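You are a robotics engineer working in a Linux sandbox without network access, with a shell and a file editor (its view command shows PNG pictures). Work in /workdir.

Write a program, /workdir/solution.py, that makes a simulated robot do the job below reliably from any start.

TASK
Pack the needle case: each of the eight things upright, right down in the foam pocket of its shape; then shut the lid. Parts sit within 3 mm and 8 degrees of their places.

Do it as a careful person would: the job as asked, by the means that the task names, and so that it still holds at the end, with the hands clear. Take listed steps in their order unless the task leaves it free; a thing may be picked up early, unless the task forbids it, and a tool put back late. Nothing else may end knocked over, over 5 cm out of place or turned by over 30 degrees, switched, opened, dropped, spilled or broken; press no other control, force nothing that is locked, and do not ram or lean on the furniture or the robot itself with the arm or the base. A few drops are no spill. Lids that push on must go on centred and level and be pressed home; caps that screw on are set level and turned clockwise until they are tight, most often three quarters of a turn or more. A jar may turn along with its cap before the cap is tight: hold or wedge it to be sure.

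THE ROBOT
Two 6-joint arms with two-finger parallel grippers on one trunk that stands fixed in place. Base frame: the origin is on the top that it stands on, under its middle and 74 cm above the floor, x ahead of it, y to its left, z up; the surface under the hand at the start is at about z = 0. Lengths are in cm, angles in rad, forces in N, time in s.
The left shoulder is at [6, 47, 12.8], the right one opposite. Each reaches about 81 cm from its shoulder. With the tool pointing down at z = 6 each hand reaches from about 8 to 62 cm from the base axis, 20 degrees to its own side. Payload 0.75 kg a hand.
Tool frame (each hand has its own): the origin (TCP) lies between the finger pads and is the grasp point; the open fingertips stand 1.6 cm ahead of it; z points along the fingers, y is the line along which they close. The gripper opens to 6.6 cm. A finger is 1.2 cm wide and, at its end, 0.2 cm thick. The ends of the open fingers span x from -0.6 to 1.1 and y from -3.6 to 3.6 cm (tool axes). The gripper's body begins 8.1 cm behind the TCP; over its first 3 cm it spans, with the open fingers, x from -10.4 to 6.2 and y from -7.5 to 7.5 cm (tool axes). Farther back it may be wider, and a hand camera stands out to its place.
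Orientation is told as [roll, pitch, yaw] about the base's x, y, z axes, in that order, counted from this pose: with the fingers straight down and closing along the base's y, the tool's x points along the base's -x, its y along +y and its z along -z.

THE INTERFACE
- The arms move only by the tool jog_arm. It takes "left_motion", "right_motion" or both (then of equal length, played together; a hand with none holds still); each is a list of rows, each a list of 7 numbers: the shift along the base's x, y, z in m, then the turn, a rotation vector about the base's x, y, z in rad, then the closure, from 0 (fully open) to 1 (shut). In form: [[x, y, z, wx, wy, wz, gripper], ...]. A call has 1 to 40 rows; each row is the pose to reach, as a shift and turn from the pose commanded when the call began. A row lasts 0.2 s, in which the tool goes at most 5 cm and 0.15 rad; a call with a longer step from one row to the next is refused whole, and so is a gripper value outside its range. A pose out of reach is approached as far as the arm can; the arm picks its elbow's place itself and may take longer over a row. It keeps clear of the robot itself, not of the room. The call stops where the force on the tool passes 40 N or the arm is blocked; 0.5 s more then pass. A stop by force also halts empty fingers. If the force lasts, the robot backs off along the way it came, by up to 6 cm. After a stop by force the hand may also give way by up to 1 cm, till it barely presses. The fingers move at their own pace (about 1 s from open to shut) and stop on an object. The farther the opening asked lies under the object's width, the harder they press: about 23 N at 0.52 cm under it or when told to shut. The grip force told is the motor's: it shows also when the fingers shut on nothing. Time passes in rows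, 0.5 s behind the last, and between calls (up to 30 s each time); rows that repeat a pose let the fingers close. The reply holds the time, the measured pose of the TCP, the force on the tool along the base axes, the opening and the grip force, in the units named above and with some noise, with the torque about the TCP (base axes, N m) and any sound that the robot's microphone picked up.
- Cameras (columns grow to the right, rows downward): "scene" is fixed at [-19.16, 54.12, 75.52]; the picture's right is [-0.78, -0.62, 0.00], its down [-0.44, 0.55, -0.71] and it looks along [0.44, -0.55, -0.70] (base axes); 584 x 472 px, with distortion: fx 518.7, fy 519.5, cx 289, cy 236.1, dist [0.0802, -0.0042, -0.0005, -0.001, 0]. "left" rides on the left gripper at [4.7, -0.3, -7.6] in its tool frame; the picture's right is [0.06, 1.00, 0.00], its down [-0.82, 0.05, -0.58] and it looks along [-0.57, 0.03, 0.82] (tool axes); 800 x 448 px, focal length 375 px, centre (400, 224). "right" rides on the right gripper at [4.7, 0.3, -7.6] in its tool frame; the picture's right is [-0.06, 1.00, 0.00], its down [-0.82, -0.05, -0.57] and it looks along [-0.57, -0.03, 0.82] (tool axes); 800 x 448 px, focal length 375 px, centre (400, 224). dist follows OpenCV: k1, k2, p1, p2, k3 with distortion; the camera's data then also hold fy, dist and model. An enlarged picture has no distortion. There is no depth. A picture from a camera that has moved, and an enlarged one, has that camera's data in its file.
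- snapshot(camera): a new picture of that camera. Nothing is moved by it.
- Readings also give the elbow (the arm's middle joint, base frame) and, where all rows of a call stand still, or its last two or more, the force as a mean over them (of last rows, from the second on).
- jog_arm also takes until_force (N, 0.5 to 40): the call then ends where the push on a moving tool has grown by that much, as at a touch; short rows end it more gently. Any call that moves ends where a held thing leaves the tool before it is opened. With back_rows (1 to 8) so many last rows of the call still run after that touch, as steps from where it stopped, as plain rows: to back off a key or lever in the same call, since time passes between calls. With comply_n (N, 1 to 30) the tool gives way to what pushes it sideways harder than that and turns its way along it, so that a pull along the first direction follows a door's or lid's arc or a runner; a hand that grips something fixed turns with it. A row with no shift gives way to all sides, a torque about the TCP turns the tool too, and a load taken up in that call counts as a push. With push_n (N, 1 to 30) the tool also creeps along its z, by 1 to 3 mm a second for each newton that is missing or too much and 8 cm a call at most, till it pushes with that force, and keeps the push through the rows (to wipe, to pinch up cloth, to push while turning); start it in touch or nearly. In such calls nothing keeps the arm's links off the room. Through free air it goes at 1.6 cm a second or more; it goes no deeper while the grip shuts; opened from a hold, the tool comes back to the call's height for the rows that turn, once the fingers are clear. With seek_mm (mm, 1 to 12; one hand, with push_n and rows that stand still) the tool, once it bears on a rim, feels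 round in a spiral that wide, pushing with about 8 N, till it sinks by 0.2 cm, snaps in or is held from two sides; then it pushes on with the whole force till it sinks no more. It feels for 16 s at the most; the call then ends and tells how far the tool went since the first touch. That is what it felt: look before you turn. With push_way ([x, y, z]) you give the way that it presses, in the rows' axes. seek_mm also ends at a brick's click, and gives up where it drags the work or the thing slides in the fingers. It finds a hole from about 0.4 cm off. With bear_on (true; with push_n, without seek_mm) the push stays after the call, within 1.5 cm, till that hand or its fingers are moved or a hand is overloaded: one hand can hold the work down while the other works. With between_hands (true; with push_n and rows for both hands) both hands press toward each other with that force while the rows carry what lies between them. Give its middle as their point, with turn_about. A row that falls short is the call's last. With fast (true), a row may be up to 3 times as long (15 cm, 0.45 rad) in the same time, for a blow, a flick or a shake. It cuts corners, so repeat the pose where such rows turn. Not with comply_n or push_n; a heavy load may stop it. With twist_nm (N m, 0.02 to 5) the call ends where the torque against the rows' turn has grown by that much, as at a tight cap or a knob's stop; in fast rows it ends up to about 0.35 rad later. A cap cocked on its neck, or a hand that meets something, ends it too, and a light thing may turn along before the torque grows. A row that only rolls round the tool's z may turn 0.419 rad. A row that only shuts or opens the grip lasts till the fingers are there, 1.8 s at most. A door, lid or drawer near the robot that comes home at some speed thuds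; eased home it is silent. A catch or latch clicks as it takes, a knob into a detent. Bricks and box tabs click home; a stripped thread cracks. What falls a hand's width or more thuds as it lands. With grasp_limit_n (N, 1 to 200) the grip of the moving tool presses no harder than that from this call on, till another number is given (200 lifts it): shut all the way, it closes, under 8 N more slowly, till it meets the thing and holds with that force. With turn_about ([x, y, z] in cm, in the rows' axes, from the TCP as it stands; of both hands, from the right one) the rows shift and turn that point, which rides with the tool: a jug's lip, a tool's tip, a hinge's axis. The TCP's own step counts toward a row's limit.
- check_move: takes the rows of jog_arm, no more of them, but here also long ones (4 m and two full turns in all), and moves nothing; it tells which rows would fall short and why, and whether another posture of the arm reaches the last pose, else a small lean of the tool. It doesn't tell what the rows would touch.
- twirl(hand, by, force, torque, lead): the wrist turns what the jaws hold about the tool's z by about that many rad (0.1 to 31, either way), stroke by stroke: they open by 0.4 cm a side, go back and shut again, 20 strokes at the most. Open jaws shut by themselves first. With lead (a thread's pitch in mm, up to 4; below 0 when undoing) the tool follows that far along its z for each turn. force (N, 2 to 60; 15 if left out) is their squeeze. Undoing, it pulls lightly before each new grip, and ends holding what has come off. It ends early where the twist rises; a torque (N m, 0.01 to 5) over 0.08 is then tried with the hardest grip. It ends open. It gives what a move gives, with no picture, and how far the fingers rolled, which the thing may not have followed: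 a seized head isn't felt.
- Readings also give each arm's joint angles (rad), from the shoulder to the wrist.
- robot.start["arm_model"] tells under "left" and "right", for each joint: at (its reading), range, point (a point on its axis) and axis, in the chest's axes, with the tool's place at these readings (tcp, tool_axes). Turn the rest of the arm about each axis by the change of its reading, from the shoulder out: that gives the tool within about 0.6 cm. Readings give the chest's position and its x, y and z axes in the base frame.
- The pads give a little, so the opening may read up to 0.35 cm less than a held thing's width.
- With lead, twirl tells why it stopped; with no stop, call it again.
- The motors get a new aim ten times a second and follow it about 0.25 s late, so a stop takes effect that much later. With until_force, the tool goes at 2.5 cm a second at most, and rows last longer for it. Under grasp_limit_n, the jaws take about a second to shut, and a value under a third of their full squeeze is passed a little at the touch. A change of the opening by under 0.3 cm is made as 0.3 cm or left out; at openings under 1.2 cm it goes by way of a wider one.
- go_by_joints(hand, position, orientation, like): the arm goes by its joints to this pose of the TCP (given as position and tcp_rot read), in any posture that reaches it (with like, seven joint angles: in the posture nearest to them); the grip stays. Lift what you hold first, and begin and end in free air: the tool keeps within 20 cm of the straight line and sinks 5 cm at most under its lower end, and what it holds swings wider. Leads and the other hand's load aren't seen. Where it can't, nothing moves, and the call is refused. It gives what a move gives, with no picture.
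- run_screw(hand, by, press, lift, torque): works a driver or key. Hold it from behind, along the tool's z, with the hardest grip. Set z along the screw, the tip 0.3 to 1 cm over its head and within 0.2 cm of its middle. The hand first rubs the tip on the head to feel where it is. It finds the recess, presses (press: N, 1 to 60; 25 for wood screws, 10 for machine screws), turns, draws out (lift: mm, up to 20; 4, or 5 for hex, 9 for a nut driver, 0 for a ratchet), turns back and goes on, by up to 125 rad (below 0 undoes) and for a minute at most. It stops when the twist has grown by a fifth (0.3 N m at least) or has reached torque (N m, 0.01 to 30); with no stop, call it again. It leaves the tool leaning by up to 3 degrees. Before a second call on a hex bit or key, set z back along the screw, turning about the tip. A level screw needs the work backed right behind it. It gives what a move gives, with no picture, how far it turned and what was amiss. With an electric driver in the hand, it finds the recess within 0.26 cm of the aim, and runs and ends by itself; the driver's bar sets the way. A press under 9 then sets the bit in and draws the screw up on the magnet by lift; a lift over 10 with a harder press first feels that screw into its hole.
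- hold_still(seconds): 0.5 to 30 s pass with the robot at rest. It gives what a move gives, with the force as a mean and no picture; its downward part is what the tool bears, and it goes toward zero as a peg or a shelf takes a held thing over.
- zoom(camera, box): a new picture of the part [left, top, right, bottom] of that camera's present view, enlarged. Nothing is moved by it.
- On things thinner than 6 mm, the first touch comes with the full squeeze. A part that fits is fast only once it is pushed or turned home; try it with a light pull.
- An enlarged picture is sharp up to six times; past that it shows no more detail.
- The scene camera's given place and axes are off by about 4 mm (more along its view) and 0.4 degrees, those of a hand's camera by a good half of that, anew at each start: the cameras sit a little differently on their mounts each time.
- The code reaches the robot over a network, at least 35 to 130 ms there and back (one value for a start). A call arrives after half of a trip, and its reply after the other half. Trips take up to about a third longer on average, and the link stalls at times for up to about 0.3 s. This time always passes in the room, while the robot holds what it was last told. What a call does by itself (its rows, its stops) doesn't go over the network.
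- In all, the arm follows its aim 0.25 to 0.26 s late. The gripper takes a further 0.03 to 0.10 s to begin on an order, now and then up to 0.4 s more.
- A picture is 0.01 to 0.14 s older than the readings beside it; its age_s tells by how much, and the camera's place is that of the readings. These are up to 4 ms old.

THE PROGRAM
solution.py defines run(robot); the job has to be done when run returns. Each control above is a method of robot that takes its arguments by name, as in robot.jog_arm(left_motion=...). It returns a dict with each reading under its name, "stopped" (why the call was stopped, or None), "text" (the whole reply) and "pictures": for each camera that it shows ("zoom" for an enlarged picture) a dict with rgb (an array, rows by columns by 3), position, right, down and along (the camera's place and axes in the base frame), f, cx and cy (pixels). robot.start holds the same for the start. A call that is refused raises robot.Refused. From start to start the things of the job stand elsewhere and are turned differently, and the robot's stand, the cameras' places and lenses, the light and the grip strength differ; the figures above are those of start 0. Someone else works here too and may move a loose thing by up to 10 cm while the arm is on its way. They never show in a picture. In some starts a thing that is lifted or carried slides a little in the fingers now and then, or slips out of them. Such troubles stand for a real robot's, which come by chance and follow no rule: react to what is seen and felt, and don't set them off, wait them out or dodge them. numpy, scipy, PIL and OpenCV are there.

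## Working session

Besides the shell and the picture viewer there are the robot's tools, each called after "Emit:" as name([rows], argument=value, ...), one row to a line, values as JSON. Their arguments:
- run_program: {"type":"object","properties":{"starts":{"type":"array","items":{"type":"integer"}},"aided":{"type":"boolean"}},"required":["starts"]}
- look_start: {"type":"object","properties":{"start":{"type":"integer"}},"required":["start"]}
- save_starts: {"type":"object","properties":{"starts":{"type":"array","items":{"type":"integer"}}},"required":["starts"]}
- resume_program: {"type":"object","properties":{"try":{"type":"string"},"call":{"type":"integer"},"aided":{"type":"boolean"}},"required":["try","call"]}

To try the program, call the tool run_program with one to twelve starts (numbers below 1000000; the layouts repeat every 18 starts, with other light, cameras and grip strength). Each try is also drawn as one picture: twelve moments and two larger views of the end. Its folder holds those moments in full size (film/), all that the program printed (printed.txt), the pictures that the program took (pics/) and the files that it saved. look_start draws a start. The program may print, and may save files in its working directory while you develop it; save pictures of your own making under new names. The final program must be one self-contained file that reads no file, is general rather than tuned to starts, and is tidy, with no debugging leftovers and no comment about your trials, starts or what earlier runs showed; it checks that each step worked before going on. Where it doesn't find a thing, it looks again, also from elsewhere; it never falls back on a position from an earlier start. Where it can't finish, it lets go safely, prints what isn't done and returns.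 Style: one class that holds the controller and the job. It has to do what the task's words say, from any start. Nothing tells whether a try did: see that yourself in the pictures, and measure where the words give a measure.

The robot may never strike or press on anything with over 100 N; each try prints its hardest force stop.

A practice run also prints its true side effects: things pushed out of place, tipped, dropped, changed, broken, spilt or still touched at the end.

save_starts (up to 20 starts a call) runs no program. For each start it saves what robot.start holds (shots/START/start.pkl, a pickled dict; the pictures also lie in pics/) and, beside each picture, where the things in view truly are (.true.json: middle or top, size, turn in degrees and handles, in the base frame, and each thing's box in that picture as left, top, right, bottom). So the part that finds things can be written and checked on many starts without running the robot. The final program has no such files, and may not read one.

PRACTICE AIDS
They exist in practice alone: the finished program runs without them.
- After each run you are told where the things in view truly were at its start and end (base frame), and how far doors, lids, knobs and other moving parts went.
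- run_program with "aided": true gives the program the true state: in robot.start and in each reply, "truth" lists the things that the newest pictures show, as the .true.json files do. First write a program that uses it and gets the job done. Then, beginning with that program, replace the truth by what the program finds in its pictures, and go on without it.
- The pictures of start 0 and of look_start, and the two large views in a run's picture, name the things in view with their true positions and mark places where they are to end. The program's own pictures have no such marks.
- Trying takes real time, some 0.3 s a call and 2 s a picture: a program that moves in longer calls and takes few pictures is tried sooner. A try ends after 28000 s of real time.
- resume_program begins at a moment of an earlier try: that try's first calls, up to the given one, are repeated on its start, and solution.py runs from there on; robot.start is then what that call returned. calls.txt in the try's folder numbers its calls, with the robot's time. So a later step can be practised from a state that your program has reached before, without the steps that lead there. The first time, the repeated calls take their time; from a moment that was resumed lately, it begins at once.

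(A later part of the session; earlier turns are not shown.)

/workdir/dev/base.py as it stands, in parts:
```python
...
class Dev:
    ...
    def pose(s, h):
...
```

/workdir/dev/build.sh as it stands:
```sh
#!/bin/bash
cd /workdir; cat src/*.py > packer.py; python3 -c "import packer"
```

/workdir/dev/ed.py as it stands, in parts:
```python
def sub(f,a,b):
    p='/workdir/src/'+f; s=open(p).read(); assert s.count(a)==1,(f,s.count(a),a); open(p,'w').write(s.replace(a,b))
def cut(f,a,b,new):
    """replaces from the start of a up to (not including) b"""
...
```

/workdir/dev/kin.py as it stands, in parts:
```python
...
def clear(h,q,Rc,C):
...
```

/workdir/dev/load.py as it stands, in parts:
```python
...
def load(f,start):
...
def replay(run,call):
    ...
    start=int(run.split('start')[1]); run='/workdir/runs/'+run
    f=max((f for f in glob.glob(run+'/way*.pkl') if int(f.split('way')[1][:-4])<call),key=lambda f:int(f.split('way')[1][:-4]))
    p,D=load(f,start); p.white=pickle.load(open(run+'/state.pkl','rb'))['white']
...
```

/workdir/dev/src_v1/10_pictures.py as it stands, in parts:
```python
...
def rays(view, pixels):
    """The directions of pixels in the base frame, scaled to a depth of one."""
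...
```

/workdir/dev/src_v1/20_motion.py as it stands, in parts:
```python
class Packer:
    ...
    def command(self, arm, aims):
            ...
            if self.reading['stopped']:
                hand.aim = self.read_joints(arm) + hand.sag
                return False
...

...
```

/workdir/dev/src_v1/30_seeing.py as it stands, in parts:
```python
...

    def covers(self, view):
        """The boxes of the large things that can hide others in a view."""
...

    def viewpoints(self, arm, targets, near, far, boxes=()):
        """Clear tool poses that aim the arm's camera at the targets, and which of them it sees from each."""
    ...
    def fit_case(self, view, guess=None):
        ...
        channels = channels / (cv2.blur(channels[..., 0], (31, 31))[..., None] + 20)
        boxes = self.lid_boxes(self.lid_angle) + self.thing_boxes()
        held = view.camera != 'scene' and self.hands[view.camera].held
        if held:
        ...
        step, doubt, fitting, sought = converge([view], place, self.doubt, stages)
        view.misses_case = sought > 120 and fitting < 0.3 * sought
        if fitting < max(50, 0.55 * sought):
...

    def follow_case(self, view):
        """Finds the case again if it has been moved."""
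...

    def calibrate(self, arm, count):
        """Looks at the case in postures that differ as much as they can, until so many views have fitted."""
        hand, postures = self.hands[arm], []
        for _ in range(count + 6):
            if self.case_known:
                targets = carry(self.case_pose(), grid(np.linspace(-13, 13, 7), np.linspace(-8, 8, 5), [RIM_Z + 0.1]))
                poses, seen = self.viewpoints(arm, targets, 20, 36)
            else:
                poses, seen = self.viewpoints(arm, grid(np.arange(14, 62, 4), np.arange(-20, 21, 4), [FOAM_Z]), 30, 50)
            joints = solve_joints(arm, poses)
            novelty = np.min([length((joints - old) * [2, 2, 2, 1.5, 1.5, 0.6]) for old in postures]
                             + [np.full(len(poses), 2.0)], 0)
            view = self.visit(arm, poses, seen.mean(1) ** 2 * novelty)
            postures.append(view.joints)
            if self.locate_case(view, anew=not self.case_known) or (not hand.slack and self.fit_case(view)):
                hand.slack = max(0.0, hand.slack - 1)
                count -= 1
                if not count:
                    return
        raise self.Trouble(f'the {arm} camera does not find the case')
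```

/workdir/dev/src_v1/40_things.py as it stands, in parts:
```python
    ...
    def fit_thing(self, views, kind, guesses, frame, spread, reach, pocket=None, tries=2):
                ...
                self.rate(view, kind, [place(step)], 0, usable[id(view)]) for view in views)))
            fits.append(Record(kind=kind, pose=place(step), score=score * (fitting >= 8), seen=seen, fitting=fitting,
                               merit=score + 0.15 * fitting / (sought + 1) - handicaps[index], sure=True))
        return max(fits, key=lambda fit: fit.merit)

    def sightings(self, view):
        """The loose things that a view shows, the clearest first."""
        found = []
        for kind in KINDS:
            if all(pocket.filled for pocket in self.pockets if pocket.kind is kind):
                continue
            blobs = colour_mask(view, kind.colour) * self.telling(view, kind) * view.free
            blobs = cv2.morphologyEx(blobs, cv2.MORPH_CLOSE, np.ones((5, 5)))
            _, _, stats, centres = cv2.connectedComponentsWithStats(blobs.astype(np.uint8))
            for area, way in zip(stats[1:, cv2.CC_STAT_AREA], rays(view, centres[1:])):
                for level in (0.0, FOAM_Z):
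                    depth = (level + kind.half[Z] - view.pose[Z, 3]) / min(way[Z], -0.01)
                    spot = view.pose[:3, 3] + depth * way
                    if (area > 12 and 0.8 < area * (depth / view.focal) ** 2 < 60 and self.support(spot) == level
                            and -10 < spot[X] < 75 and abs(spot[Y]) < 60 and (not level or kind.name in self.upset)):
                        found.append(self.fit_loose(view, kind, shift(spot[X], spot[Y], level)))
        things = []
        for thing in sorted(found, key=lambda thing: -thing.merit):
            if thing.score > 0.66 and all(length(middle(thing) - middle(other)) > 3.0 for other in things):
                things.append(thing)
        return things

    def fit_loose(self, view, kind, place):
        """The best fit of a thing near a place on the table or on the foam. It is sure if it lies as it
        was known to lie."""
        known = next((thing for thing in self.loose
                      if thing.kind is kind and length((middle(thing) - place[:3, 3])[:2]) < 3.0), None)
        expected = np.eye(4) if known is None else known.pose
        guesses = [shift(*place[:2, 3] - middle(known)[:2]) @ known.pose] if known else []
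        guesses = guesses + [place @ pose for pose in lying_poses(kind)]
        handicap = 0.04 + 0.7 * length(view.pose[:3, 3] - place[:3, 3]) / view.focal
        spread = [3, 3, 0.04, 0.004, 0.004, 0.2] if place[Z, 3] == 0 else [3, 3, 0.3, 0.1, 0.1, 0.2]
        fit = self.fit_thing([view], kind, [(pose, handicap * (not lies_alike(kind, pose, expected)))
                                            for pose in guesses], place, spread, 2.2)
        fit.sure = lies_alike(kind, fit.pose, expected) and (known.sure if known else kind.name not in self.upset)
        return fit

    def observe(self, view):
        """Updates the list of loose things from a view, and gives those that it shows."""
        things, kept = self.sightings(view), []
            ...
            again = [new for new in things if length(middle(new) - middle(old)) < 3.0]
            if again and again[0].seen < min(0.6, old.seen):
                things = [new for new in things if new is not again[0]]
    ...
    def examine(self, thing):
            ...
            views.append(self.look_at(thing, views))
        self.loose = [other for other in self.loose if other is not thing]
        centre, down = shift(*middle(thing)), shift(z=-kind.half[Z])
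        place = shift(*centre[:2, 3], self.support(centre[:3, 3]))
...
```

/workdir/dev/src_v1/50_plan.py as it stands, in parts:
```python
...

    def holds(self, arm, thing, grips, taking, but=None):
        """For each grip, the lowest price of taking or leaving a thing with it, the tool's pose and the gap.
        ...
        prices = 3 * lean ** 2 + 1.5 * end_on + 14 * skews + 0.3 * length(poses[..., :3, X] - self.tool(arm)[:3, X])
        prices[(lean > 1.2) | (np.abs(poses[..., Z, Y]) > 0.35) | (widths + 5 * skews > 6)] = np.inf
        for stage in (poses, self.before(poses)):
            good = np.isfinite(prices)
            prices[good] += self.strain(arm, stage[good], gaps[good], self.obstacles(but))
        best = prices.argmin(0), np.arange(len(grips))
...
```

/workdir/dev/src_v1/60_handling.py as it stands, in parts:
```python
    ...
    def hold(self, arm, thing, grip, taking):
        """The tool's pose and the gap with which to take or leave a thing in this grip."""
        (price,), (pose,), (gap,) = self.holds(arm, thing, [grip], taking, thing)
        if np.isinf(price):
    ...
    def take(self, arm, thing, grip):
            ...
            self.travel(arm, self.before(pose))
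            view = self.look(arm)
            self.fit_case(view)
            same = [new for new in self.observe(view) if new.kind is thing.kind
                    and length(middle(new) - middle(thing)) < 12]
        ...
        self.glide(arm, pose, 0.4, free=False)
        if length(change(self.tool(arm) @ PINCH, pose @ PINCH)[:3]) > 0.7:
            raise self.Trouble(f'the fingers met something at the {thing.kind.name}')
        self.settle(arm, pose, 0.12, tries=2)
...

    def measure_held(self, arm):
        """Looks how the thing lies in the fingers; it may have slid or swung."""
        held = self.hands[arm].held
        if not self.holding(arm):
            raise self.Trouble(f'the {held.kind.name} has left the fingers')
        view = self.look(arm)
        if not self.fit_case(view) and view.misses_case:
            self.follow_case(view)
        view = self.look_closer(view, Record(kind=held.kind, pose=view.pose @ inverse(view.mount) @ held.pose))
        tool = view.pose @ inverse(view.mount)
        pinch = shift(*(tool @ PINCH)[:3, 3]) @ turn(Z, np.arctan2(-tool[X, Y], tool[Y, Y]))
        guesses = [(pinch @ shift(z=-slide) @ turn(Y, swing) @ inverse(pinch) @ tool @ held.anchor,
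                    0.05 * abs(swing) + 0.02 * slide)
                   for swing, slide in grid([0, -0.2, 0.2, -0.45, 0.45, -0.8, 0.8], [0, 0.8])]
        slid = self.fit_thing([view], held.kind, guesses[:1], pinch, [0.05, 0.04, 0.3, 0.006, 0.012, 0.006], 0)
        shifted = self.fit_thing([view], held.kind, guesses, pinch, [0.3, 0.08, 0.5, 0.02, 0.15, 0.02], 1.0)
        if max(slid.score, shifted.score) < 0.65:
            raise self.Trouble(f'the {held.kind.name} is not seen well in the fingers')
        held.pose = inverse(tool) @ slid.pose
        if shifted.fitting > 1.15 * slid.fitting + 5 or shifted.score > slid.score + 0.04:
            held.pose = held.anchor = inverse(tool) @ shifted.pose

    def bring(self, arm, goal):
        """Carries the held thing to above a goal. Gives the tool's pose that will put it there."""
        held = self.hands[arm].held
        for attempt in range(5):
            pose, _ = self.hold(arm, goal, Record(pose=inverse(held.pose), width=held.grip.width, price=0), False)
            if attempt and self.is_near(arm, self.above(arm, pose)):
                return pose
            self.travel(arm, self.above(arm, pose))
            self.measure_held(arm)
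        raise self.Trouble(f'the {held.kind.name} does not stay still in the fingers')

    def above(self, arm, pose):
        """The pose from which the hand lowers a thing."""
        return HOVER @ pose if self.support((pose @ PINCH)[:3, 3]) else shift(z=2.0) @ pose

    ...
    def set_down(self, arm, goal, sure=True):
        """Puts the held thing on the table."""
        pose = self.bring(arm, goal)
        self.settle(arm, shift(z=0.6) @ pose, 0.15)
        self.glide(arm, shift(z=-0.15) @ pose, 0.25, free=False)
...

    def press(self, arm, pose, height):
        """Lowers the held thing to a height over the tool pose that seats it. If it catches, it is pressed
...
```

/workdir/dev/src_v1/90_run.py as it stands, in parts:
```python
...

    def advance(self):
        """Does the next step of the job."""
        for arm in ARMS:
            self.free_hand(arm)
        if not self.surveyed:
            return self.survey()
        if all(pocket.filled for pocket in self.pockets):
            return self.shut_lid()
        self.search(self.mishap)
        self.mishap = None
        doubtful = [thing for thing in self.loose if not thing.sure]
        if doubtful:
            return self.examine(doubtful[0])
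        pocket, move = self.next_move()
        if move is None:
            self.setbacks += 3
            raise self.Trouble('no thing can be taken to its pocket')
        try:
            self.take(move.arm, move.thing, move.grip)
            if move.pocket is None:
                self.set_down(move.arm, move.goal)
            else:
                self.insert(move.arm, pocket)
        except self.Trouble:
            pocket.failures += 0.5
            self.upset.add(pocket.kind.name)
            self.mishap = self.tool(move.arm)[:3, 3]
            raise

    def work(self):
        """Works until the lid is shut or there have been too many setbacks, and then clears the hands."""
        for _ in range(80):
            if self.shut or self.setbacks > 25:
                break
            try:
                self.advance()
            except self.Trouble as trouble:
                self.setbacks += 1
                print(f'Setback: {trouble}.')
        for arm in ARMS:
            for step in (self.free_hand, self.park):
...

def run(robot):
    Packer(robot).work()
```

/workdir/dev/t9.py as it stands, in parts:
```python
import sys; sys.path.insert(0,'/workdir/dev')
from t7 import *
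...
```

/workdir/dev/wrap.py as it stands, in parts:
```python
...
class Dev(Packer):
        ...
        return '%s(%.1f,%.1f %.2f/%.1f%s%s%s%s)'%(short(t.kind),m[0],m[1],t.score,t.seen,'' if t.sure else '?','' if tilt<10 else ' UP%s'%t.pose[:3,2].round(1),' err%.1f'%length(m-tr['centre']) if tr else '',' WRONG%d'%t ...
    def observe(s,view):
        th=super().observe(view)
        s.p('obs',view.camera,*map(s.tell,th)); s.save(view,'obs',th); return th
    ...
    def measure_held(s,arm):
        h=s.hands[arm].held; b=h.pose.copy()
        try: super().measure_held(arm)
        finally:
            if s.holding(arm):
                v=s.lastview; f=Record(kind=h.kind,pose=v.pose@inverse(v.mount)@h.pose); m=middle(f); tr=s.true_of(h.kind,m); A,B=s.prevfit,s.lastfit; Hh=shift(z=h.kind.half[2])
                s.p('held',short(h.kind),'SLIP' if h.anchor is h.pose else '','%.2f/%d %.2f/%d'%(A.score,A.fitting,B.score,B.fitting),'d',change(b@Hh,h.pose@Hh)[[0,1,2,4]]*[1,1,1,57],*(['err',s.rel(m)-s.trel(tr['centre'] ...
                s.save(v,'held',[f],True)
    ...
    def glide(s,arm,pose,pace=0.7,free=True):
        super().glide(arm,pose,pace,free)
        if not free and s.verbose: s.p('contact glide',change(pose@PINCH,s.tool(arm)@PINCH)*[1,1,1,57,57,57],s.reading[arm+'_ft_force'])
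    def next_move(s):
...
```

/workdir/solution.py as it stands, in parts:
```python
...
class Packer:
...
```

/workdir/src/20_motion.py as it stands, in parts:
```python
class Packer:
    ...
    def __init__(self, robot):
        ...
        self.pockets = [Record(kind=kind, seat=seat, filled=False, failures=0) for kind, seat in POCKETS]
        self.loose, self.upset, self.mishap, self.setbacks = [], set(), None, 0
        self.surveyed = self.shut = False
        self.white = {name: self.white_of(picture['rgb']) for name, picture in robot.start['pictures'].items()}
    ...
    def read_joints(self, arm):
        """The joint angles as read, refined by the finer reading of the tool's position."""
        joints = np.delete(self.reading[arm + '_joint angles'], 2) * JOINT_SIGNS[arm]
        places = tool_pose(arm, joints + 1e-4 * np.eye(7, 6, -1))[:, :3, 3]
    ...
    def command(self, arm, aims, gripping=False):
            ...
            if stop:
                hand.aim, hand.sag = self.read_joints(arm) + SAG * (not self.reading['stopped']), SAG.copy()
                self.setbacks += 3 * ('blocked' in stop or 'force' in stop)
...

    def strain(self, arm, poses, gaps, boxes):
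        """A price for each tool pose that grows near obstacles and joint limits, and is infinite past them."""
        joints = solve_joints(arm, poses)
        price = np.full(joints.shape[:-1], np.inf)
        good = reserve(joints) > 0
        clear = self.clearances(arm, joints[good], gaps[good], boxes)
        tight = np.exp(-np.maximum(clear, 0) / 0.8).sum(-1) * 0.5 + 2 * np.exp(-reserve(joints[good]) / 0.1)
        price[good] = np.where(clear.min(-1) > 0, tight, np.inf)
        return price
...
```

```bash
cd /workdir && grep -l "left the tool" runs/0*/log.txt; grep -n STOPPED runs/015_start10/log.txt | cut -c1-80; python3 - <<'E'
import pickle,glob,numpy as np,sys,re
sys.path.insert(0,'/workdir'); from packer import *
np.set_printoptions(precision=3,suppress=True,linewidth=200)
for r in ['runs/015_start10']:
  for f in sorted(glob.glob(r+'/way*.pkl'),key=lambda f:int(re.findall(r'way(\d+)',f)[0])):
    d=pickle.load(open(f,'rb')); a=d['arm']; h=d['hands'][a]
    j=np.delete(d['reading'][a+'_joint angles'],2)*JOINT_SIGNS[a]
    off=change(tool_pose(a,j+SAG),tool_pose(a,h['aim']))
    if a=='left' and length(tool_pose(a,j)[:3,3]-[28,42,24])<4: print(re.findall(r'way(\d+)',f)[0],a,h['sag'],off)
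E
```

```text
runs/015_start10/log.txt
50:[275] STOPPED stopped in row 10 (left hand): the held thing left the tool; th
5 left [ 0.003 -0.017 -0.003 -0.     0.     0.006] [-0.112 -0.017 -0.184  0.     0.004 -0.002]
45 left [-0.002 -0.023 -0.002  0.002 -0.001 -0.003] [-0.035 -0.003 -0.023  0.001  0.001  0.   ]
84 left [-0.005 -0.018 -0.007  0.002  0.002  0.001] [-0.103 -0.057  0.009 -0.     0.007  0.   ]
199 left [ 0.002 -0.02  -0.006 -0.003  0.002 -0.   ] [-0.01   0.006  0.048  0.001  0.006 -0.001]
262 left [-0.001 -0.024  0.001  0.    -0.    -0.007] [-0.106  0.088  0.014  0.003  0.004  0.003]
410 left [ 0.001 -0.019 -0.022  0.002  0.023  0.004] [-0.168  0.17   0.565  0.003  0.004  0.004]
```

```bash
cd /workdir && python3 - <<'E'
import sys; sys.path.insert(0,'dev')
from ed import *
sub('20_motion.py',"hand.aim, hand.sag = self.read_joints(arm) + SAG * (not self.reading['stopped']), SAG.copy()","hand.aim = self.read_joints(arm) + hand.sag")
# sightings also try the known places; take accepts a partial sighting
cut('40_things.py','    def sightings(self','    def fit_loose(self','''    def sightings(self, view):
        """The loose things that a view shows, the clearest first. They are looked for under patches of
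        their colour and where they were before."""
        found = []
        for kind in KINDS:
            if all(pocket.filled for pocket in self.pockets if pocket.kind is kind):
                continue
            spots = self.patches(view, kind)
            for known in [middle(thing) for thing in self.loose if thing.kind is kind]:
                if self.shows(view, known, self.covers(view))[0] and all(length(known - spot) > 1 for spot in spots):
                    spots.append(known)
            found += [self.fit_loose(view, kind, shift(*spot[:2], self.support(spot))) for spot in spots]
        things = []
        for thing in sorted(found, key=lambda thing: -thing.merit):
            if thing.score > 0.66 and all(length(middle(thing) - middle(other)) > 3.0 for other in things):
                things.append(thing)
        return things

    def patches(self, view, kind):
        """Where the middles of things would be that account for the patches of a kind's colour in a view."""
        blobs = colour_mask(view, kind.colour) * self.telling(view, kind) * view.free
        blobs = cv2.morphologyEx(blobs, cv2.MORPH_CLOSE, np.ones((5, 5)))
        _, _, stats, centres = cv2.connectedComponentsWithStats(blobs.astype(np.uint8))
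        spots, upset = [], kind.name in self.upset
        for area, way in zip(stats[1:, cv2.CC_STAT_AREA], rays(view, centres[1:])):
            for level in (0.0, FOAM_Z)[:1 + upset]:
                height = (kind.half[Z] + kind.half.min()) / 2 if upset else kind.half[Z]
                depth = (level + height - view.pose[Z, 3]) / min(way[Z], -0.01)
                spot = view.pose[:3, 3] + depth * way
                if (area > 12 and 0.8 < area * (depth / view.focal) ** 2 < 60 and self.support(spot) == level
                        and -10 < spot[X] < 75 and abs(spot[Y]) < 60):
                    spots.append(spot)
        return spots

''')
sub('40_things.py','''    def observe(self, view):
        """Updates the list of loose things from a view, and gives those that it shows."""''','''    def observe(self, view, wanted=None):
        """Updates the list of loose things from a view, and gives those that it shows. A glimpse doesn't
        replace a better sighting, except of the wanted thing."""''')
sub('40_things.py','if again and again[0].seen < min(0.6, old.seen):','if again and again[0].seen < min(0.6, old.seen) and old is not wanted:')
sub('60_handling.py','self.observe(view) if new.kind','self.observe(view, thing) if new.kind')
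sub('40_things.py','''            fits.append(Record(kind=kind, pose=place(step), score=score * (fitting >= 8), seen=seen, fitting=fitting,
                               merit=score + 0.15 * fitting / (sought + 1) - handicaps[index], sure=True))''','''            share = fitting / (sought + 1)
            fits.append(Record(kind=kind, pose=place(step), score=score * (fitting >= 8), seen=seen, fitting=fitting,
                               share=share, merit=score + 0.15 * share - handicaps[index], sure=True))''')
E
sed -i 's/def observe(s,view):/def observe(s,view,*a):/; s/th=super().observe(view)/th=super().observe(view,*a)/' dev/wrap.py; grep -h " held " runs/015_start*/log.txt | awk '{print $3,$4,$5,$6}' | sed 's/SLIP //' | awk '{split($2,a,"/"); print a[1],$1,$2,$3}' | sort -n | head -24 | column -c 200
```

```text
bash: column: command not found
```

```bash
cd /workdir && grep -H " held " runs/015_start*/log.txt | sed 's/SLIP//; s/runs.015_start//; s/.log.txt//' | awk '{split($4,a,"/"); print a[1],$1,$3,$4,$5}' | sort -n | head -24 | paste - - - ; for r in 7 8; do grep -B3 -A3 "met something\|no room" runs/015_start$r/log.txt | cut -c1-200; done; grep -B3 -A3 "no clear way" runs/01[34]*/log.txt | cut -c1-200
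```

```text
arm 10:Setback: left arm was	in 10:[275] stopped in row	0.26 9:[415] box 0.26/15 0.48/51
0.28 9:[423] box 0.28/14 0.51/53	0.29 9:[427] box 0.29/13 0.51/52	0.30 9:[435] box 0.30/8 0.58/57
0.31 11:[355] box 0.31/16 0.66/70	0.31 9:[439] box 0.31/14 0.66/50	0.33 9:[431] box 0.33/14 0.53/60
0.36 9:[419] box 0.36/11 0.56/60	0.46 5:[308] weight 0.46/91 0.47/27	0.70 9:[525] box 0.70/222 0.70/223
0.72 11:[359] box 0.72/49 0.83/221	0.72 6:[69] weight 0.72/92 0.72/94	0.73 10:[103] box 0.73/203 0.72/205
0.75 5:[271] brush 0.75/80 0.75/55	0.75 5:[341] weight 0.75/88 0.75/82	0.75 9:[120] box 0.75/207 0.75/205
0.75 9:[178] bottle 0.75/61 0.87/210	0.76 10:[159] weight 0.76/97 0.76/97	0.76 9:[288] weight 0.76/99 0.76/101
0.76 9:[528] box 0.76/212 0.76/217	0.77 11:[228] box 0.77/197 0.77/197	0.77 7:[210] box 0.77/228 0.77/230
[222] === MOVE box left 2.7 direct w 3.2 lean 5
[226] obs left box(12.2,-3.3 0.88/1.0 err1.0)
[232] at take < advance
Setback: the fingers met something at the stylus box.
[252] EXAMINE box(12.1,-3.4 0.74/1.0 err1.0) lying 0.852 tumbled 0.821
[252] === MOVE drive left 6.4 direct w 5.8 lean 5
[257] obs left drive(9.7,34.1 0.85/1.0 err1.0)
[138] === MOVE weight right 5.3 direct w 2.4 lean 25
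[142] obs right weight(38.2,-47.7 0.94/0.9 err0.1)
[148] at hold < bring < insert < advance
Setback: the right hand has no room for the record weight.
[152] held weight  0.79/119 0.79/119 d [-0.01  0.02 -0.01  0.04] err [ 0.05 -0.13  0.02] tilt 0.2 vs 0
[168] EXAMINE weight(33.1,-39.0 0.94/1.0 err0.1) lying 1.064 tumbled 1.040
[168] === MOVE drive left 4.3 direct w 1.6 lean 20
runs/013_start2/log.txt-[231] === MOVE weight right 2.6 direct w 2.4 lean 0
runs/013_start2/log.txt-[239] obs right weight(24.0,-29.0 0.90/0.5 err0.2)
runs/013_start2/log.txt-[239] at route < travel < take < advance
runs/013_start2/log.txt:Setback: the right arm finds no clear way.
runs/013_start2/log.txt-[241] === MOVE drive left 2.8 direct w 1.6 lean 5
runs/013_start2/log.txt-[247] obs left drive(12.9,18.2 0.92/0.9 err0.0)
runs/013_start2/log.txt-[260] held drive  0.77/94 0.78/95 d [-0.01  0.03  0.05 -0.08] err [ 0.03  0.01 -0.15] tilt 0.7 vs 1
```

```bash
cd /workdir && bash dev/build.sh && cat dev/load.py && ls runs/013_start2/route* && python3 - <<'E'
import sys; sys.path.insert(0,'dev')
from load import *
p,d=load('runs/013_start2/route239.pkl',2)[:2]
arm,goal=d['arm'],d['goal']; s=p.joints(arm); print(s,goal,tool_pose(arm,s)[:3,3],tool_pose(arm,goal)[:3,3])
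J=np.linspace(s,goal,9); c=p.clearances(arm,J,p.reading[arm+'_finger_gap'],p.obstacles()); print(c.min(1),c.argmin(1))
for k in range(5):
    try: print(len(p.route(arm,goal)))
    except p.Trouble as e: print(e)
E
```

```text
from t1 import *
NAME={k.name:k for k in KINDS}
def load(f,start):
    D=pickle.load(open(f,'rb')); p=mk(start%18); un=lambda t:t and Record(**dict(t,kind=NAME[t['kind']]))
    p.reading=D['reading']; p.bias,p.doubt,p.walls,p.lid_angle,p.case_known=D['bias'],D['doubt'],D['walls'],D['lid'],True
    p.loose=[un(t) for t in D['loose']]
    for k,f in zip(p.pockets,D['filled']): k.filled=f
    for a,h in D['hands'].items(): p.hands[a]=Record(**dict(h,held=un(h['held'])))
    return p,D
import glob,os
from hsv import pic
def replay(run,call):
    """the packer as it stood before a picture, and that picture as a view"""
    start=int(run.split('start')[1]); run='/workdir/runs/'+run
    f=max((f for f in glob.glob(run+'/way*.pkl') if int(f.split('way')[1][:-4])<call),key=lambda f:int(f.split('way')[1][:-4]))
    p,D=load(f,start); p.white=pickle.load(open(run+'/state.pkl','rb'))['white']
    F=pic(run,call); J=json.load(open(F[:-4]+'.json')); P=dict(J,rgb=cv2.imread(F)[:,:,::-1].copy()); arm=D['arm']
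    P={k:(np.array(v) if type(v)==list else v) for k,v in P.items()}
    q=solve_joints(arm,p.camera_of(P)@inverse(p.hands[arm].mount)); p.read_joints=lambda a,o=p.read_joints:q if a==arm else o(a)
    return p,D,p.view_of(arm,P)ls: cannot access 'runs/013_start2/route*': No such file or directory
```

```bash
cd /workdir && grep -H " case .* False" runs/01[345]_start*/log.txt | grep -v start9/ | sed 's/runs.//; s/.log.txt//' | awk '{r=$5/$6; printf "%.2f %s %s %d/%d\n", r,$1,$3,$5,$6}' | sort -n | head -30 | paste - - -
```

```text
(no output)
```

```bash
cd /workdir && grep -H " case " runs/01[345]_start*/log.txt | grep False | sed 's/runs.//; s/.log.txt//' | cut -c1-70 | head -30 | paste - - 
```

```text
015_start9:[403] case right False 0 102 cam [0. 0. 0. 0. 0. 0.] case [	015_start9:[451] case right False 25 114 cam [0. 0. 0. 0. 0. 0.] case 
015_start9:[458] case right False 10 128 cam [0. 0. 0. 0. 0. 0.] case 	015_start9:[493] case right False 55 155 cam [0. 0. 0. 0. 0. 0.] case 
015_start9:[513] case right False 28 152 cam [0. 0. 0. 0. 0. 0.] case 	015_start9:[551] case right False 18 140 cam [0. 0. 0. 0. 0. 0.] case 
015_start9:[563] case right False 24 262 cam [0. 0. 0. 0. 0. 0.] case 	015_start9:[565] case right False 0 147 cam [0. 0. 0. 0. 0. 0.] case [
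015_start9:[659] case left False 5 187 cam [0. 0. 0. 0. 0. 0.] case [0	015_start9:[782] case left False 3 154 cam [0. 0. 0. 0. 0. 0.] case [0
015_start9:[816] case left False 6 175 cam [0. 0. 0. 0. 0. 0.] case [0	
```

```bash
cd /workdir && python3 - <<'E'
import sys; sys.path.insert(0,'dev')
from ed import *
# ---- seeing
cut('30_seeing.py','    def covers(self','    def viewpoints(self','''    def covers(self, view, case=True):
        """The boxes of the large things that can hide others in a view."""
        boxes = list(MAST)
        if self.case_known:
            boxes += self.case_boxes()[:case] + self.lid_boxes(self.lid_angle)
        for arm in ARMS if view.camera == 'scene' else ():
            centres, radii = arm_balls(arm, self.joints(arm), OPEN)
            boxes += [box(shift(*centre), (0, 0, 0), 0.6 * radius) for centre, radius in zip(centres, radii)]
        return boxes

''')
sub('30_seeing.py',"boxes = self.lid_boxes(self.lid_angle) + self.thing_boxes()\n        held =","boxes = self.covers(view, case=False) + self.thing_boxes()\n        held =")
E
sed -n '/def fit_case/,/def forget/p' src/30_seeing.py | head -24
```

```text
    def fit_case(self, view, guess=None):
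        """Fits the case's edges in a view, from where it is expected or from a guess. If they fit, this
        improves the calibration and the case's pose."""
        channels = np.dstack([view.image.mean(2), view.image[..., :2].min(2) - view.image[..., 2]])
        channels = channels / (cv2.blur(channels[..., 0], (31, 31))[..., None] + 20)
        boxes = self.covers(view, case=False) + self.thing_boxes()
        held = view.camera != 'scene' and self.hands[view.camera].held
        if held:
            boxes.append(thing_box(Record(kind=held.kind, pose=view.pose @ inverse(view.mount) @ held.pose)))

        def match(_, pose, radius):
            eye = carry(inverse(pose), view.pose[:3, 3])[0]
            points, normals, yellow = case_edges(eye, [pocket for pocket in self.pockets if not pocket.filled])
            keep = self.shows(view, carry(pose, points), []) & ~hidden(
                carry(self.case_pose(), eye), carry(self.case_pose(), points), boxes)
            points, normals, yellow = points[keep], normals[keep], yellow[keep]
            if not len(points):
                return pins(points, points[:, :2])
            pixels, ahead, inner = (pixels_of(view, carry(pose, points + 0.01 * way))
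                                    for way in (0, np.cross([0, 0, 1], normals), normals))
            across = (ahead - pixels)[:, ::-1] * [1, -1] / length(ahead - pixels)[:, None]
            across *= np.sign(((inner - pixels) * across).sum(1))[:, None]
            lines, offsets = profiles(channels, pixels, across, radius)
            lines = np.where(yellow[:, None], lines[..., 1], lines[..., 0])
```

```bash
cd /workdir && python3 - <<'E'
import sys; sys.path.insert(0,'dev')
from ed import *
sub('30_seeing.py','''            boxes += self.case_boxes()[:case] + self.lid_boxes(self.lid_angle)''','''            boxes += self.lid_boxes(self.lid_angle) + (self.case_boxes()[:1] if case else [])''')
sub('30_seeing.py','view.misses_case = sought > 120 and fitting < 0.3 * sought','view.misses_case = sought > 100 and fitting < 0.35 * sought')
cut('30_seeing.py','    def follow_case(self','    def calibrate(self','''    def watch_case(self, view):
        """Fits the case in a view, and breaks off the present step if the case is not where it was."""
        if self.fit_case(view) or not view.misses_case:
            return
        self.case_doubted = True
        if not self.locate_case(view if view.camera == 'scene' else self.look('scene'), anew=True):
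            self.locate_case(view, anew=True)
        raise self.Trouble('the case is not where it was')

''')
cut('30_seeing.py','    def calibrate(self',None,'''    def calibrate(self, arm, count):
        """Looks at the case in postures that differ as much as they can, until so many views have fitted."""
        hand, postures = self.hands[arm], []
        for _ in range(count + 6):
            if self.case_known:
                targets = carry(self.case_pose(), grid(np.linspace(-13, 13, 7), np.linspace(-8, 8, 5), [RIM_Z + 0.1]))
                poses, seen = self.viewpoints(arm, targets, 20, 36)
            else:
                poses, seen = self.viewpoints(arm, grid(np.arange(14, 62, 4), np.arange(-20, 21, 4), [FOAM_Z]), 30, 50)
            joints = solve_joints(arm, poses)
            novelty = np.min([length((joints - old) * [2, 2, 2, 1.5, 1.5, 0.6]) for old in postures]
                             + [np.full(len(poses), 2.0)], 0)
            view = self.visit(arm, poses, seen.mean(1) ** 2 * novelty)
            postures.append(view.joints)
            if ((not hand.slack and self.fit_case(view))
                    or self.locate_case(view, anew=not self.case_known or self.case_doubted)):
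                hand.slack, self.case_doubted = max(0.0, hand.slack - 1), False
                count -= 1
                if not count:
                    return
        raise self.Trouble(f'the {arm} camera does not find the case')
''')
E
grep -n "fit_case\|locate_case" src/*.py | cut -c1-150
```

```text
src/30_seeing.py:142:    def fit_case(self, view, guess=None):
src/30_seeing.py:192:    def locate_case(self, view, anew=False):
src/30_seeing.py:201:        if self.fit_case(view, guess):
src/30_seeing.py:209:        if self.fit_case(view) or not view.misses_case:
src/30_seeing.py:212:        if not self.locate_case(view if view.camera == 'scene' else self.look('scene'), anew=True):
src/30_seeing.py:213:            self.locate_case(view, anew=True)
src/30_seeing.py:230:            if ((not hand.slack and self.fit_case(view))
src/30_seeing.py:231:                    or self.locate_case(view, anew=not self.case_known or self.case_doubted)):
src/40_things.py:205:        self.fit_case(view)
src/40_things.py:269:            self.fit_case(view)
src/60_handling.py:25:            self.fit_case(view)
src/60_handling.py:66:        if not self.fit_case(view) and view.misses_case:
src/60_handling.py:144:        self.fit_case(view)
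src/90_run.py:11:        self.locate_case(self.look('scene'), anew=True)
src/90_run.py:16:        self.locate_case(view)
```

```bash
cd /workdir && python3 - <<'E'
import sys; sys.path.insert(0,'dev')
from ed import *
sub('30_seeing.py','''            if ((not hand.slack and self.fit_case(view))
                    or self.locate_case(view, anew=not self.case_known or self.case_doubted)):''','''            if (self.locate_case(view, anew=not self.case_known or self.case_doubted)
                    or (not hand.slack and self.fit_case(view))):''')
sub('30_seeing.py','''        if self.fit_case(view) or not view.misses_case:
            return
''','''        if self.fit_case(view) or not view.misses_case or self.case_doubted:
            return
''')
sub('40_things.py','''        self.fit_case(view)
        return self.look_closer''','''        self.watch_case(view)
        return self.look_closer''')
sub('40_things.py','''            self.fit_case(view)
            self.observe(view)''','''            self.watch_case(view)
            self.observe(view)''')
sub('20_motion.py',"self.surveyed = self.shut = False","self.surveyed = self.case_doubted = self.shut = False")
sub('20_motion.py','''    def strain(self, arm, poses, gaps, boxes):
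        """A price for each tool pose that grows near obstacles and joint limits, and is infinite past them."""
        joints = solve_joints(arm, poses)
        price = np.full(joints.shape[:-1], np.inf)
        good = reserve(joints) > 0
''','''    def strain(self, arm, poses, gaps, boxes, leeway=0.0):
        """A price for each tool pose that grows near obstacles and joint limits, and is infinite past them."""
        joints = solve_joints(arm, poses)
        price = np.full(joints.shape[:-1], np.inf)
        good = reserve(joints) > -leeway / 5
''')
sub('20_motion.py','np.where(clear.min(-1) > 0, tight, np.inf)','np.where(clear.min(-1) > -leeway, tight, np.inf)')
sub('50_plan.py','def holds(self, arm, thing, grips, taking, but=None):','def holds(self, arm, thing, grips, taking, but=None, leeway=0.0):')
sub('50_plan.py','gaps[good], self.obstacles(but))','gaps[good], self.obstacles(but), leeway)')
sub('50_plan.py','prices[(lean > 1.2) |','prices[(lean > 1.2 + leeway) |')
sub('60_handling.py','self.holds(arm, thing, [grip], taking, thing)','self.holds(arm, thing, [grip], taking, thing, leeway=0.25)')
sub('60_handling.py','''            self.fit_case(view)
            same =''','''            self.watch_case(view)
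            same =''')
sub('60_handling.py','''        if length(change(self.tool(arm) @ PINCH, pose @ PINCH)[:3]) > 0.7:
            raise''','''        miss = change(self.tool(arm) @ PINCH, pose @ PINCH)[:3]
        if miss @ pose[:3, Z] > 0.7 or length(miss) > 1.2:
            raise''')
cut('60_handling.py','    def measure_held(self','    def above(self','''    def measure_held(self, arm):
        """Looks how the thing lies in the fingers; it may have slid or swung. Tells whether it showed well."""
        held = self.hands[arm].held
        if not self.holding(arm):
            raise self.Trouble(f'the {held.kind.name} has left the fingers')
        view = self.look(arm)
        self.watch_case(view)
        view = self.look_closer(view, Record(kind=held.kind, pose=view.pose @ inverse(view.mount) @ held.pose))
        tool = view.pose @ inverse(view.mount)
        pinch = shift(*(tool @ PINCH)[:3, 3]) @ turn(Z, np.arctan2(-tool[X, Y], tool[Y, Y]))
        guesses = [(pinch @ shift(z=-slide) @ turn(Y, swing) @ inverse(pinch) @ tool @ held.anchor,
                    0.05 * abs(swing) + 0.02 * abs(slide))
                   for swing, slide in grid([0, -0.2, 0.2, -0.45, 0.45, -0.8, 0.8], [0, 0.8, -1.2])]
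        slid = self.fit_thing([view], held.kind, guesses[:1], pinch, [0.05, 0.04, 0.3, 0.006, 0.012, 0.006], 0)
        shifted = self.fit_thing([view], held.kind, guesses, pinch, [0.3, 0.08, 0.5, 0.02, 0.15, 0.02], 1.0,
                                 tries=2 if slid.share > 0.7 else 8)
        fit = shifted if shifted.fitting > 1.15 * slid.fitting + 5 or shifted.score > slid.score + 0.04 else slid
        if fit.score < 0.65 and (fit.fitting < 50 or fit.share < 0.7):
            return False
        held.pose = inverse(tool) @ fit.pose
        if fit is shifted:
            held.anchor = held.pose
        return True

    def bring(self, arm, goal, exactly=True):
        """Carries the held thing to above a goal. Gives the tool's pose that will put it there."""
        held, seen = self.hands[arm].held, False
        for _ in range(5):
            pose, _ = self.hold(arm, goal, Record(pose=inverse(held.pose), width=held.grip.width, price=0), False)
            if seen and self.is_near(arm, self.above(arm, pose)):
                return pose
            self.travel(arm, self.above(arm, pose))
            seen = self.measure_held(arm) or not exactly
        raise self.Trouble(f'the {held.kind.name} is not seen to stay still in the fingers')

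''')
sub('60_handling.py','pose = self.bring(arm, goal)\n','pose = self.bring(arm, goal, exactly=False)\n')
sub('60_handling.py','''        view = self.look(arm)
        self.fit_case(view)
        self.check(''','''        view = self.look(arm)
        self.watch_case(view)
        self.check(''')
sub('60_handling.py','''    def press(self, arm''','''    def lay_down(self, arm):
        """Lowers the held thing where it is, and lets go."""
        held = self.hands[arm].held
        corners = carry(self.tool(arm) @ held.pose, (CORNERS + [0, 0, 1]) * held.kind.half)
        self.glide(arm, shift(z=(self.support(corners) - corners[:, Z]).max()) @ self.tool(arm), 0.25, free=False)
        self.let_go(arm)

    def press(self, arm''')
cut('90_run.py','    def advance(self','def run(robot)','''    def advance(self):
        """Does the next step of the job."""
        for arm in ARMS:
            self.free_hand(arm)
        if not self.surveyed:
            return self.survey()
        for arm in ARMS if self.case_doubted else ():
            self.calibrate(arm, 2)
        if all(pocket.filled for pocket in self.pockets):
            return self.shut_lid()
        if self.lost_near is not None or not self.loose:
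            self.search(self.lost_near)
            self.lost_near = None
        doubtful = [thing for thing in self.loose if not thing.sure]
        if doubtful:
            return self.examine(doubtful[0])
        pocket, move = self.next_move()
        if move is None:
            self.setbacks += 3
            raise self.Trouble('no thing can be taken to its pocket')
        try:
            self.take(move.arm, move.thing, move.grip)
            self.watch_case(self.look('scene'))
            if move.pocket is None:
                self.set_down(move.arm, move.goal)
            else:
                self.insert(move.arm, pocket)
        except self.Trouble:
            pocket.failures += 0.5
            self.upset.add(pocket.kind.name)
            self.lost_near = self.tool(move.arm)[:3, 3]
            raise

    def attempt(self, step, *arguments):
        """Does a step, and counts a setback if it fails."""
        try:
            step(*arguments)
        except self.Trouble as trouble:
            self.setbacks += 1
            print(f'Setback: {trouble}.')

    def work(self):
        """Works until the lid is shut or there have been too many setbacks, and then clears the hands."""
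        for _ in range(80):
            if self.shut or self.setbacks > 25:
                break
            self.attempt(self.advance)
        for arm in ARMS:
            self.attempt(self.free_hand, arm)
            if self.holding(arm):
                self.attempt(self.lay_down, arm)
            self.attempt(self.park, arm)
        undone = [f'the {pocket.kind.name} is not packed' for pocket in self.pockets if not pocket.filled]
        undone += [] if self.shut else ['the lid is not shut']
        print(f"Not done: {'; '.join(undone)}." if undone else 'The case is packed and shut.')


''')
sub('90_run.py','''        self.observe(view)
        self.surveyed = True''','''        self.observe(view)
        self.surveyed = True
        self.search()''')
sub('20_motion.py','self.mishap','self.lost_near')
sub('40_things.py','''        self.loose = [other for other in self.loose if other is not thing]
        centre,''','''        self.loose, self.lost_near = [other for other in self.loose if other is not thing], middle(thing)
        centre,''')
E
python3 - <<'E'
p='/workdir/dev/wrap.py'; s=open(p).read()
s=s.replace("        try: super().measure_held(arm)\n","        try: return super().measure_held(arm)\n")
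s=s.replace("'%.2f/%d %.2f/%d'%(A.score,A.fitting,B.score,B.fitting)","'%.2f/%d/%.2f %.2f/%d/%.2f'%(A.score,A.fitting,A.share,B.score,B.fitting,B.share)")
s=s.replace("            if s.holding(arm):\n                v=s.lastview","            if s.holding(arm) and not sys.exc_info()[0]:\n                v=s.lastview")
s=s.replace("        if not free and s.verbose:","        if not free and (s.verbose or length(change(pose@PINCH,s.tool(arm)@PINCH)[:2])>.35):")
open(p,'w').write(s)
E
bash dev/build.sh; cp dev/whole.py solution.py; cat dev/t2.py | head -30
```

```text
from t1 import *
NAME={k.name:k for k in KINDS}
def thingpose(t):
    return shift(*t['centre'][:2])@turn(Z,np.radians(t['yaw']+(90 if 'drive' in t['name'] else 0)))
def world(i):
    p=mk(i); T=truth(i); v=p.view_of('scene',p.robot.start['pictures']['scene']); p.find_walls(v)
    C=casepose(T); p.case_known=True; p.bias[CASE]=C[0,3],C[1,3],np.arctan2(C[1,0],C[0,0])
    p.loose=[Record(kind=NAME[t['name']],pose=thingpose(t),seen=1) for t in T if t['name'] in NAME]
    for h in p.hands.values(): h.slack=0
    return p
if __name__=='__main__':
  for i in map(int,sys.argv[1:]):
    p=world(i); s=''; t0=time.time()
    for n in range(16):
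        pk,m=p.next_move()
        if m is None: break
        pr,tl,_=p.holds(m.arm,m.goal,[m.grip],False,m.thing)
        s+=' %s:%s%.0f/%.0f%s%s'%(m.thing.kind.name.split()[-1][:3],m.arm[0],m.price,np.degrees(np.arccos(-tl[0,2,2])),'' if m.pocket else 'RELAY','*' if m.grip.price>=3 else '')
        if m.pocket: pk.filled=True; p.loose=[t for t in p.loose if t is not m.thing]
        else: m.thing.pose=m.goal.pose
    print(i,s,'LEFT' if p.loose else '',[t.kind.name for t in p.loose],'%.1fs'%(time.time()-t0),flush=True)
```

```bash
cd /workdir && python3 dev/t2.py 9 13 7 5 12 14 15 16 17 2>&1 | tail -12
```

```text
9  dri:l4/25 box:r3/10 cen:l4/5 bot:l1/0 box:r4/15 cen:r7/15 bru:r3/5 wei:r2/0  [] 0.4s
13  wei:r7/45 box:l3/5 box:r10/5 cen:l4/15 dri:l3/5 cen:r7/15 bot:l2/15  [] 0.4s
7  wei:l2/15 cen:l4/15 bru:r9/30 cen:r8/40 box:l3/5 box:l3/5 dri:l7/10* bot:l1/10  [] 0.5s
5  box:r4/20 dri:l6/20 cen:r4/15 box:l7/25 bot:l1/5 cen:l6/10 bru:r3/5 wei:r2/5  [] 0.4s
12  dri:l3/5 box:r3/5 bot:l2/10 box:l6/30 cen:r4/10 bru:r3/5 cen:l4/10 wei:r2/0  [] 0.5s
14  dri:l17/5RELAY dri:r10/45* bot:r7/50 box:r5/30 cen:r7/35 box:l15/45RELAY box:r4/20 cen:l6/20 wei:r3/20 bru:r3/5  [] 0.8s
15  bot:l3/10 dri:l6/30 cen:r4/10 box:r3/5 cen:l4/5 box:l7/25 wei:r2/5 bru:r3/5  [] 0.6s
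16  wei:r6/40 cen:l4/15 cen:r4/15 bru:l5/10 box:l3/5 bot:l1/10 box:r9/35 dri:l3/5  [] 0.4s
17  bot:r4/35 cen:r6/30 dri:r3/20 box:r4/15 cen:l4/20 box:l5/30 bru:r3/10 wei:r3/20  [] 0.4s
```

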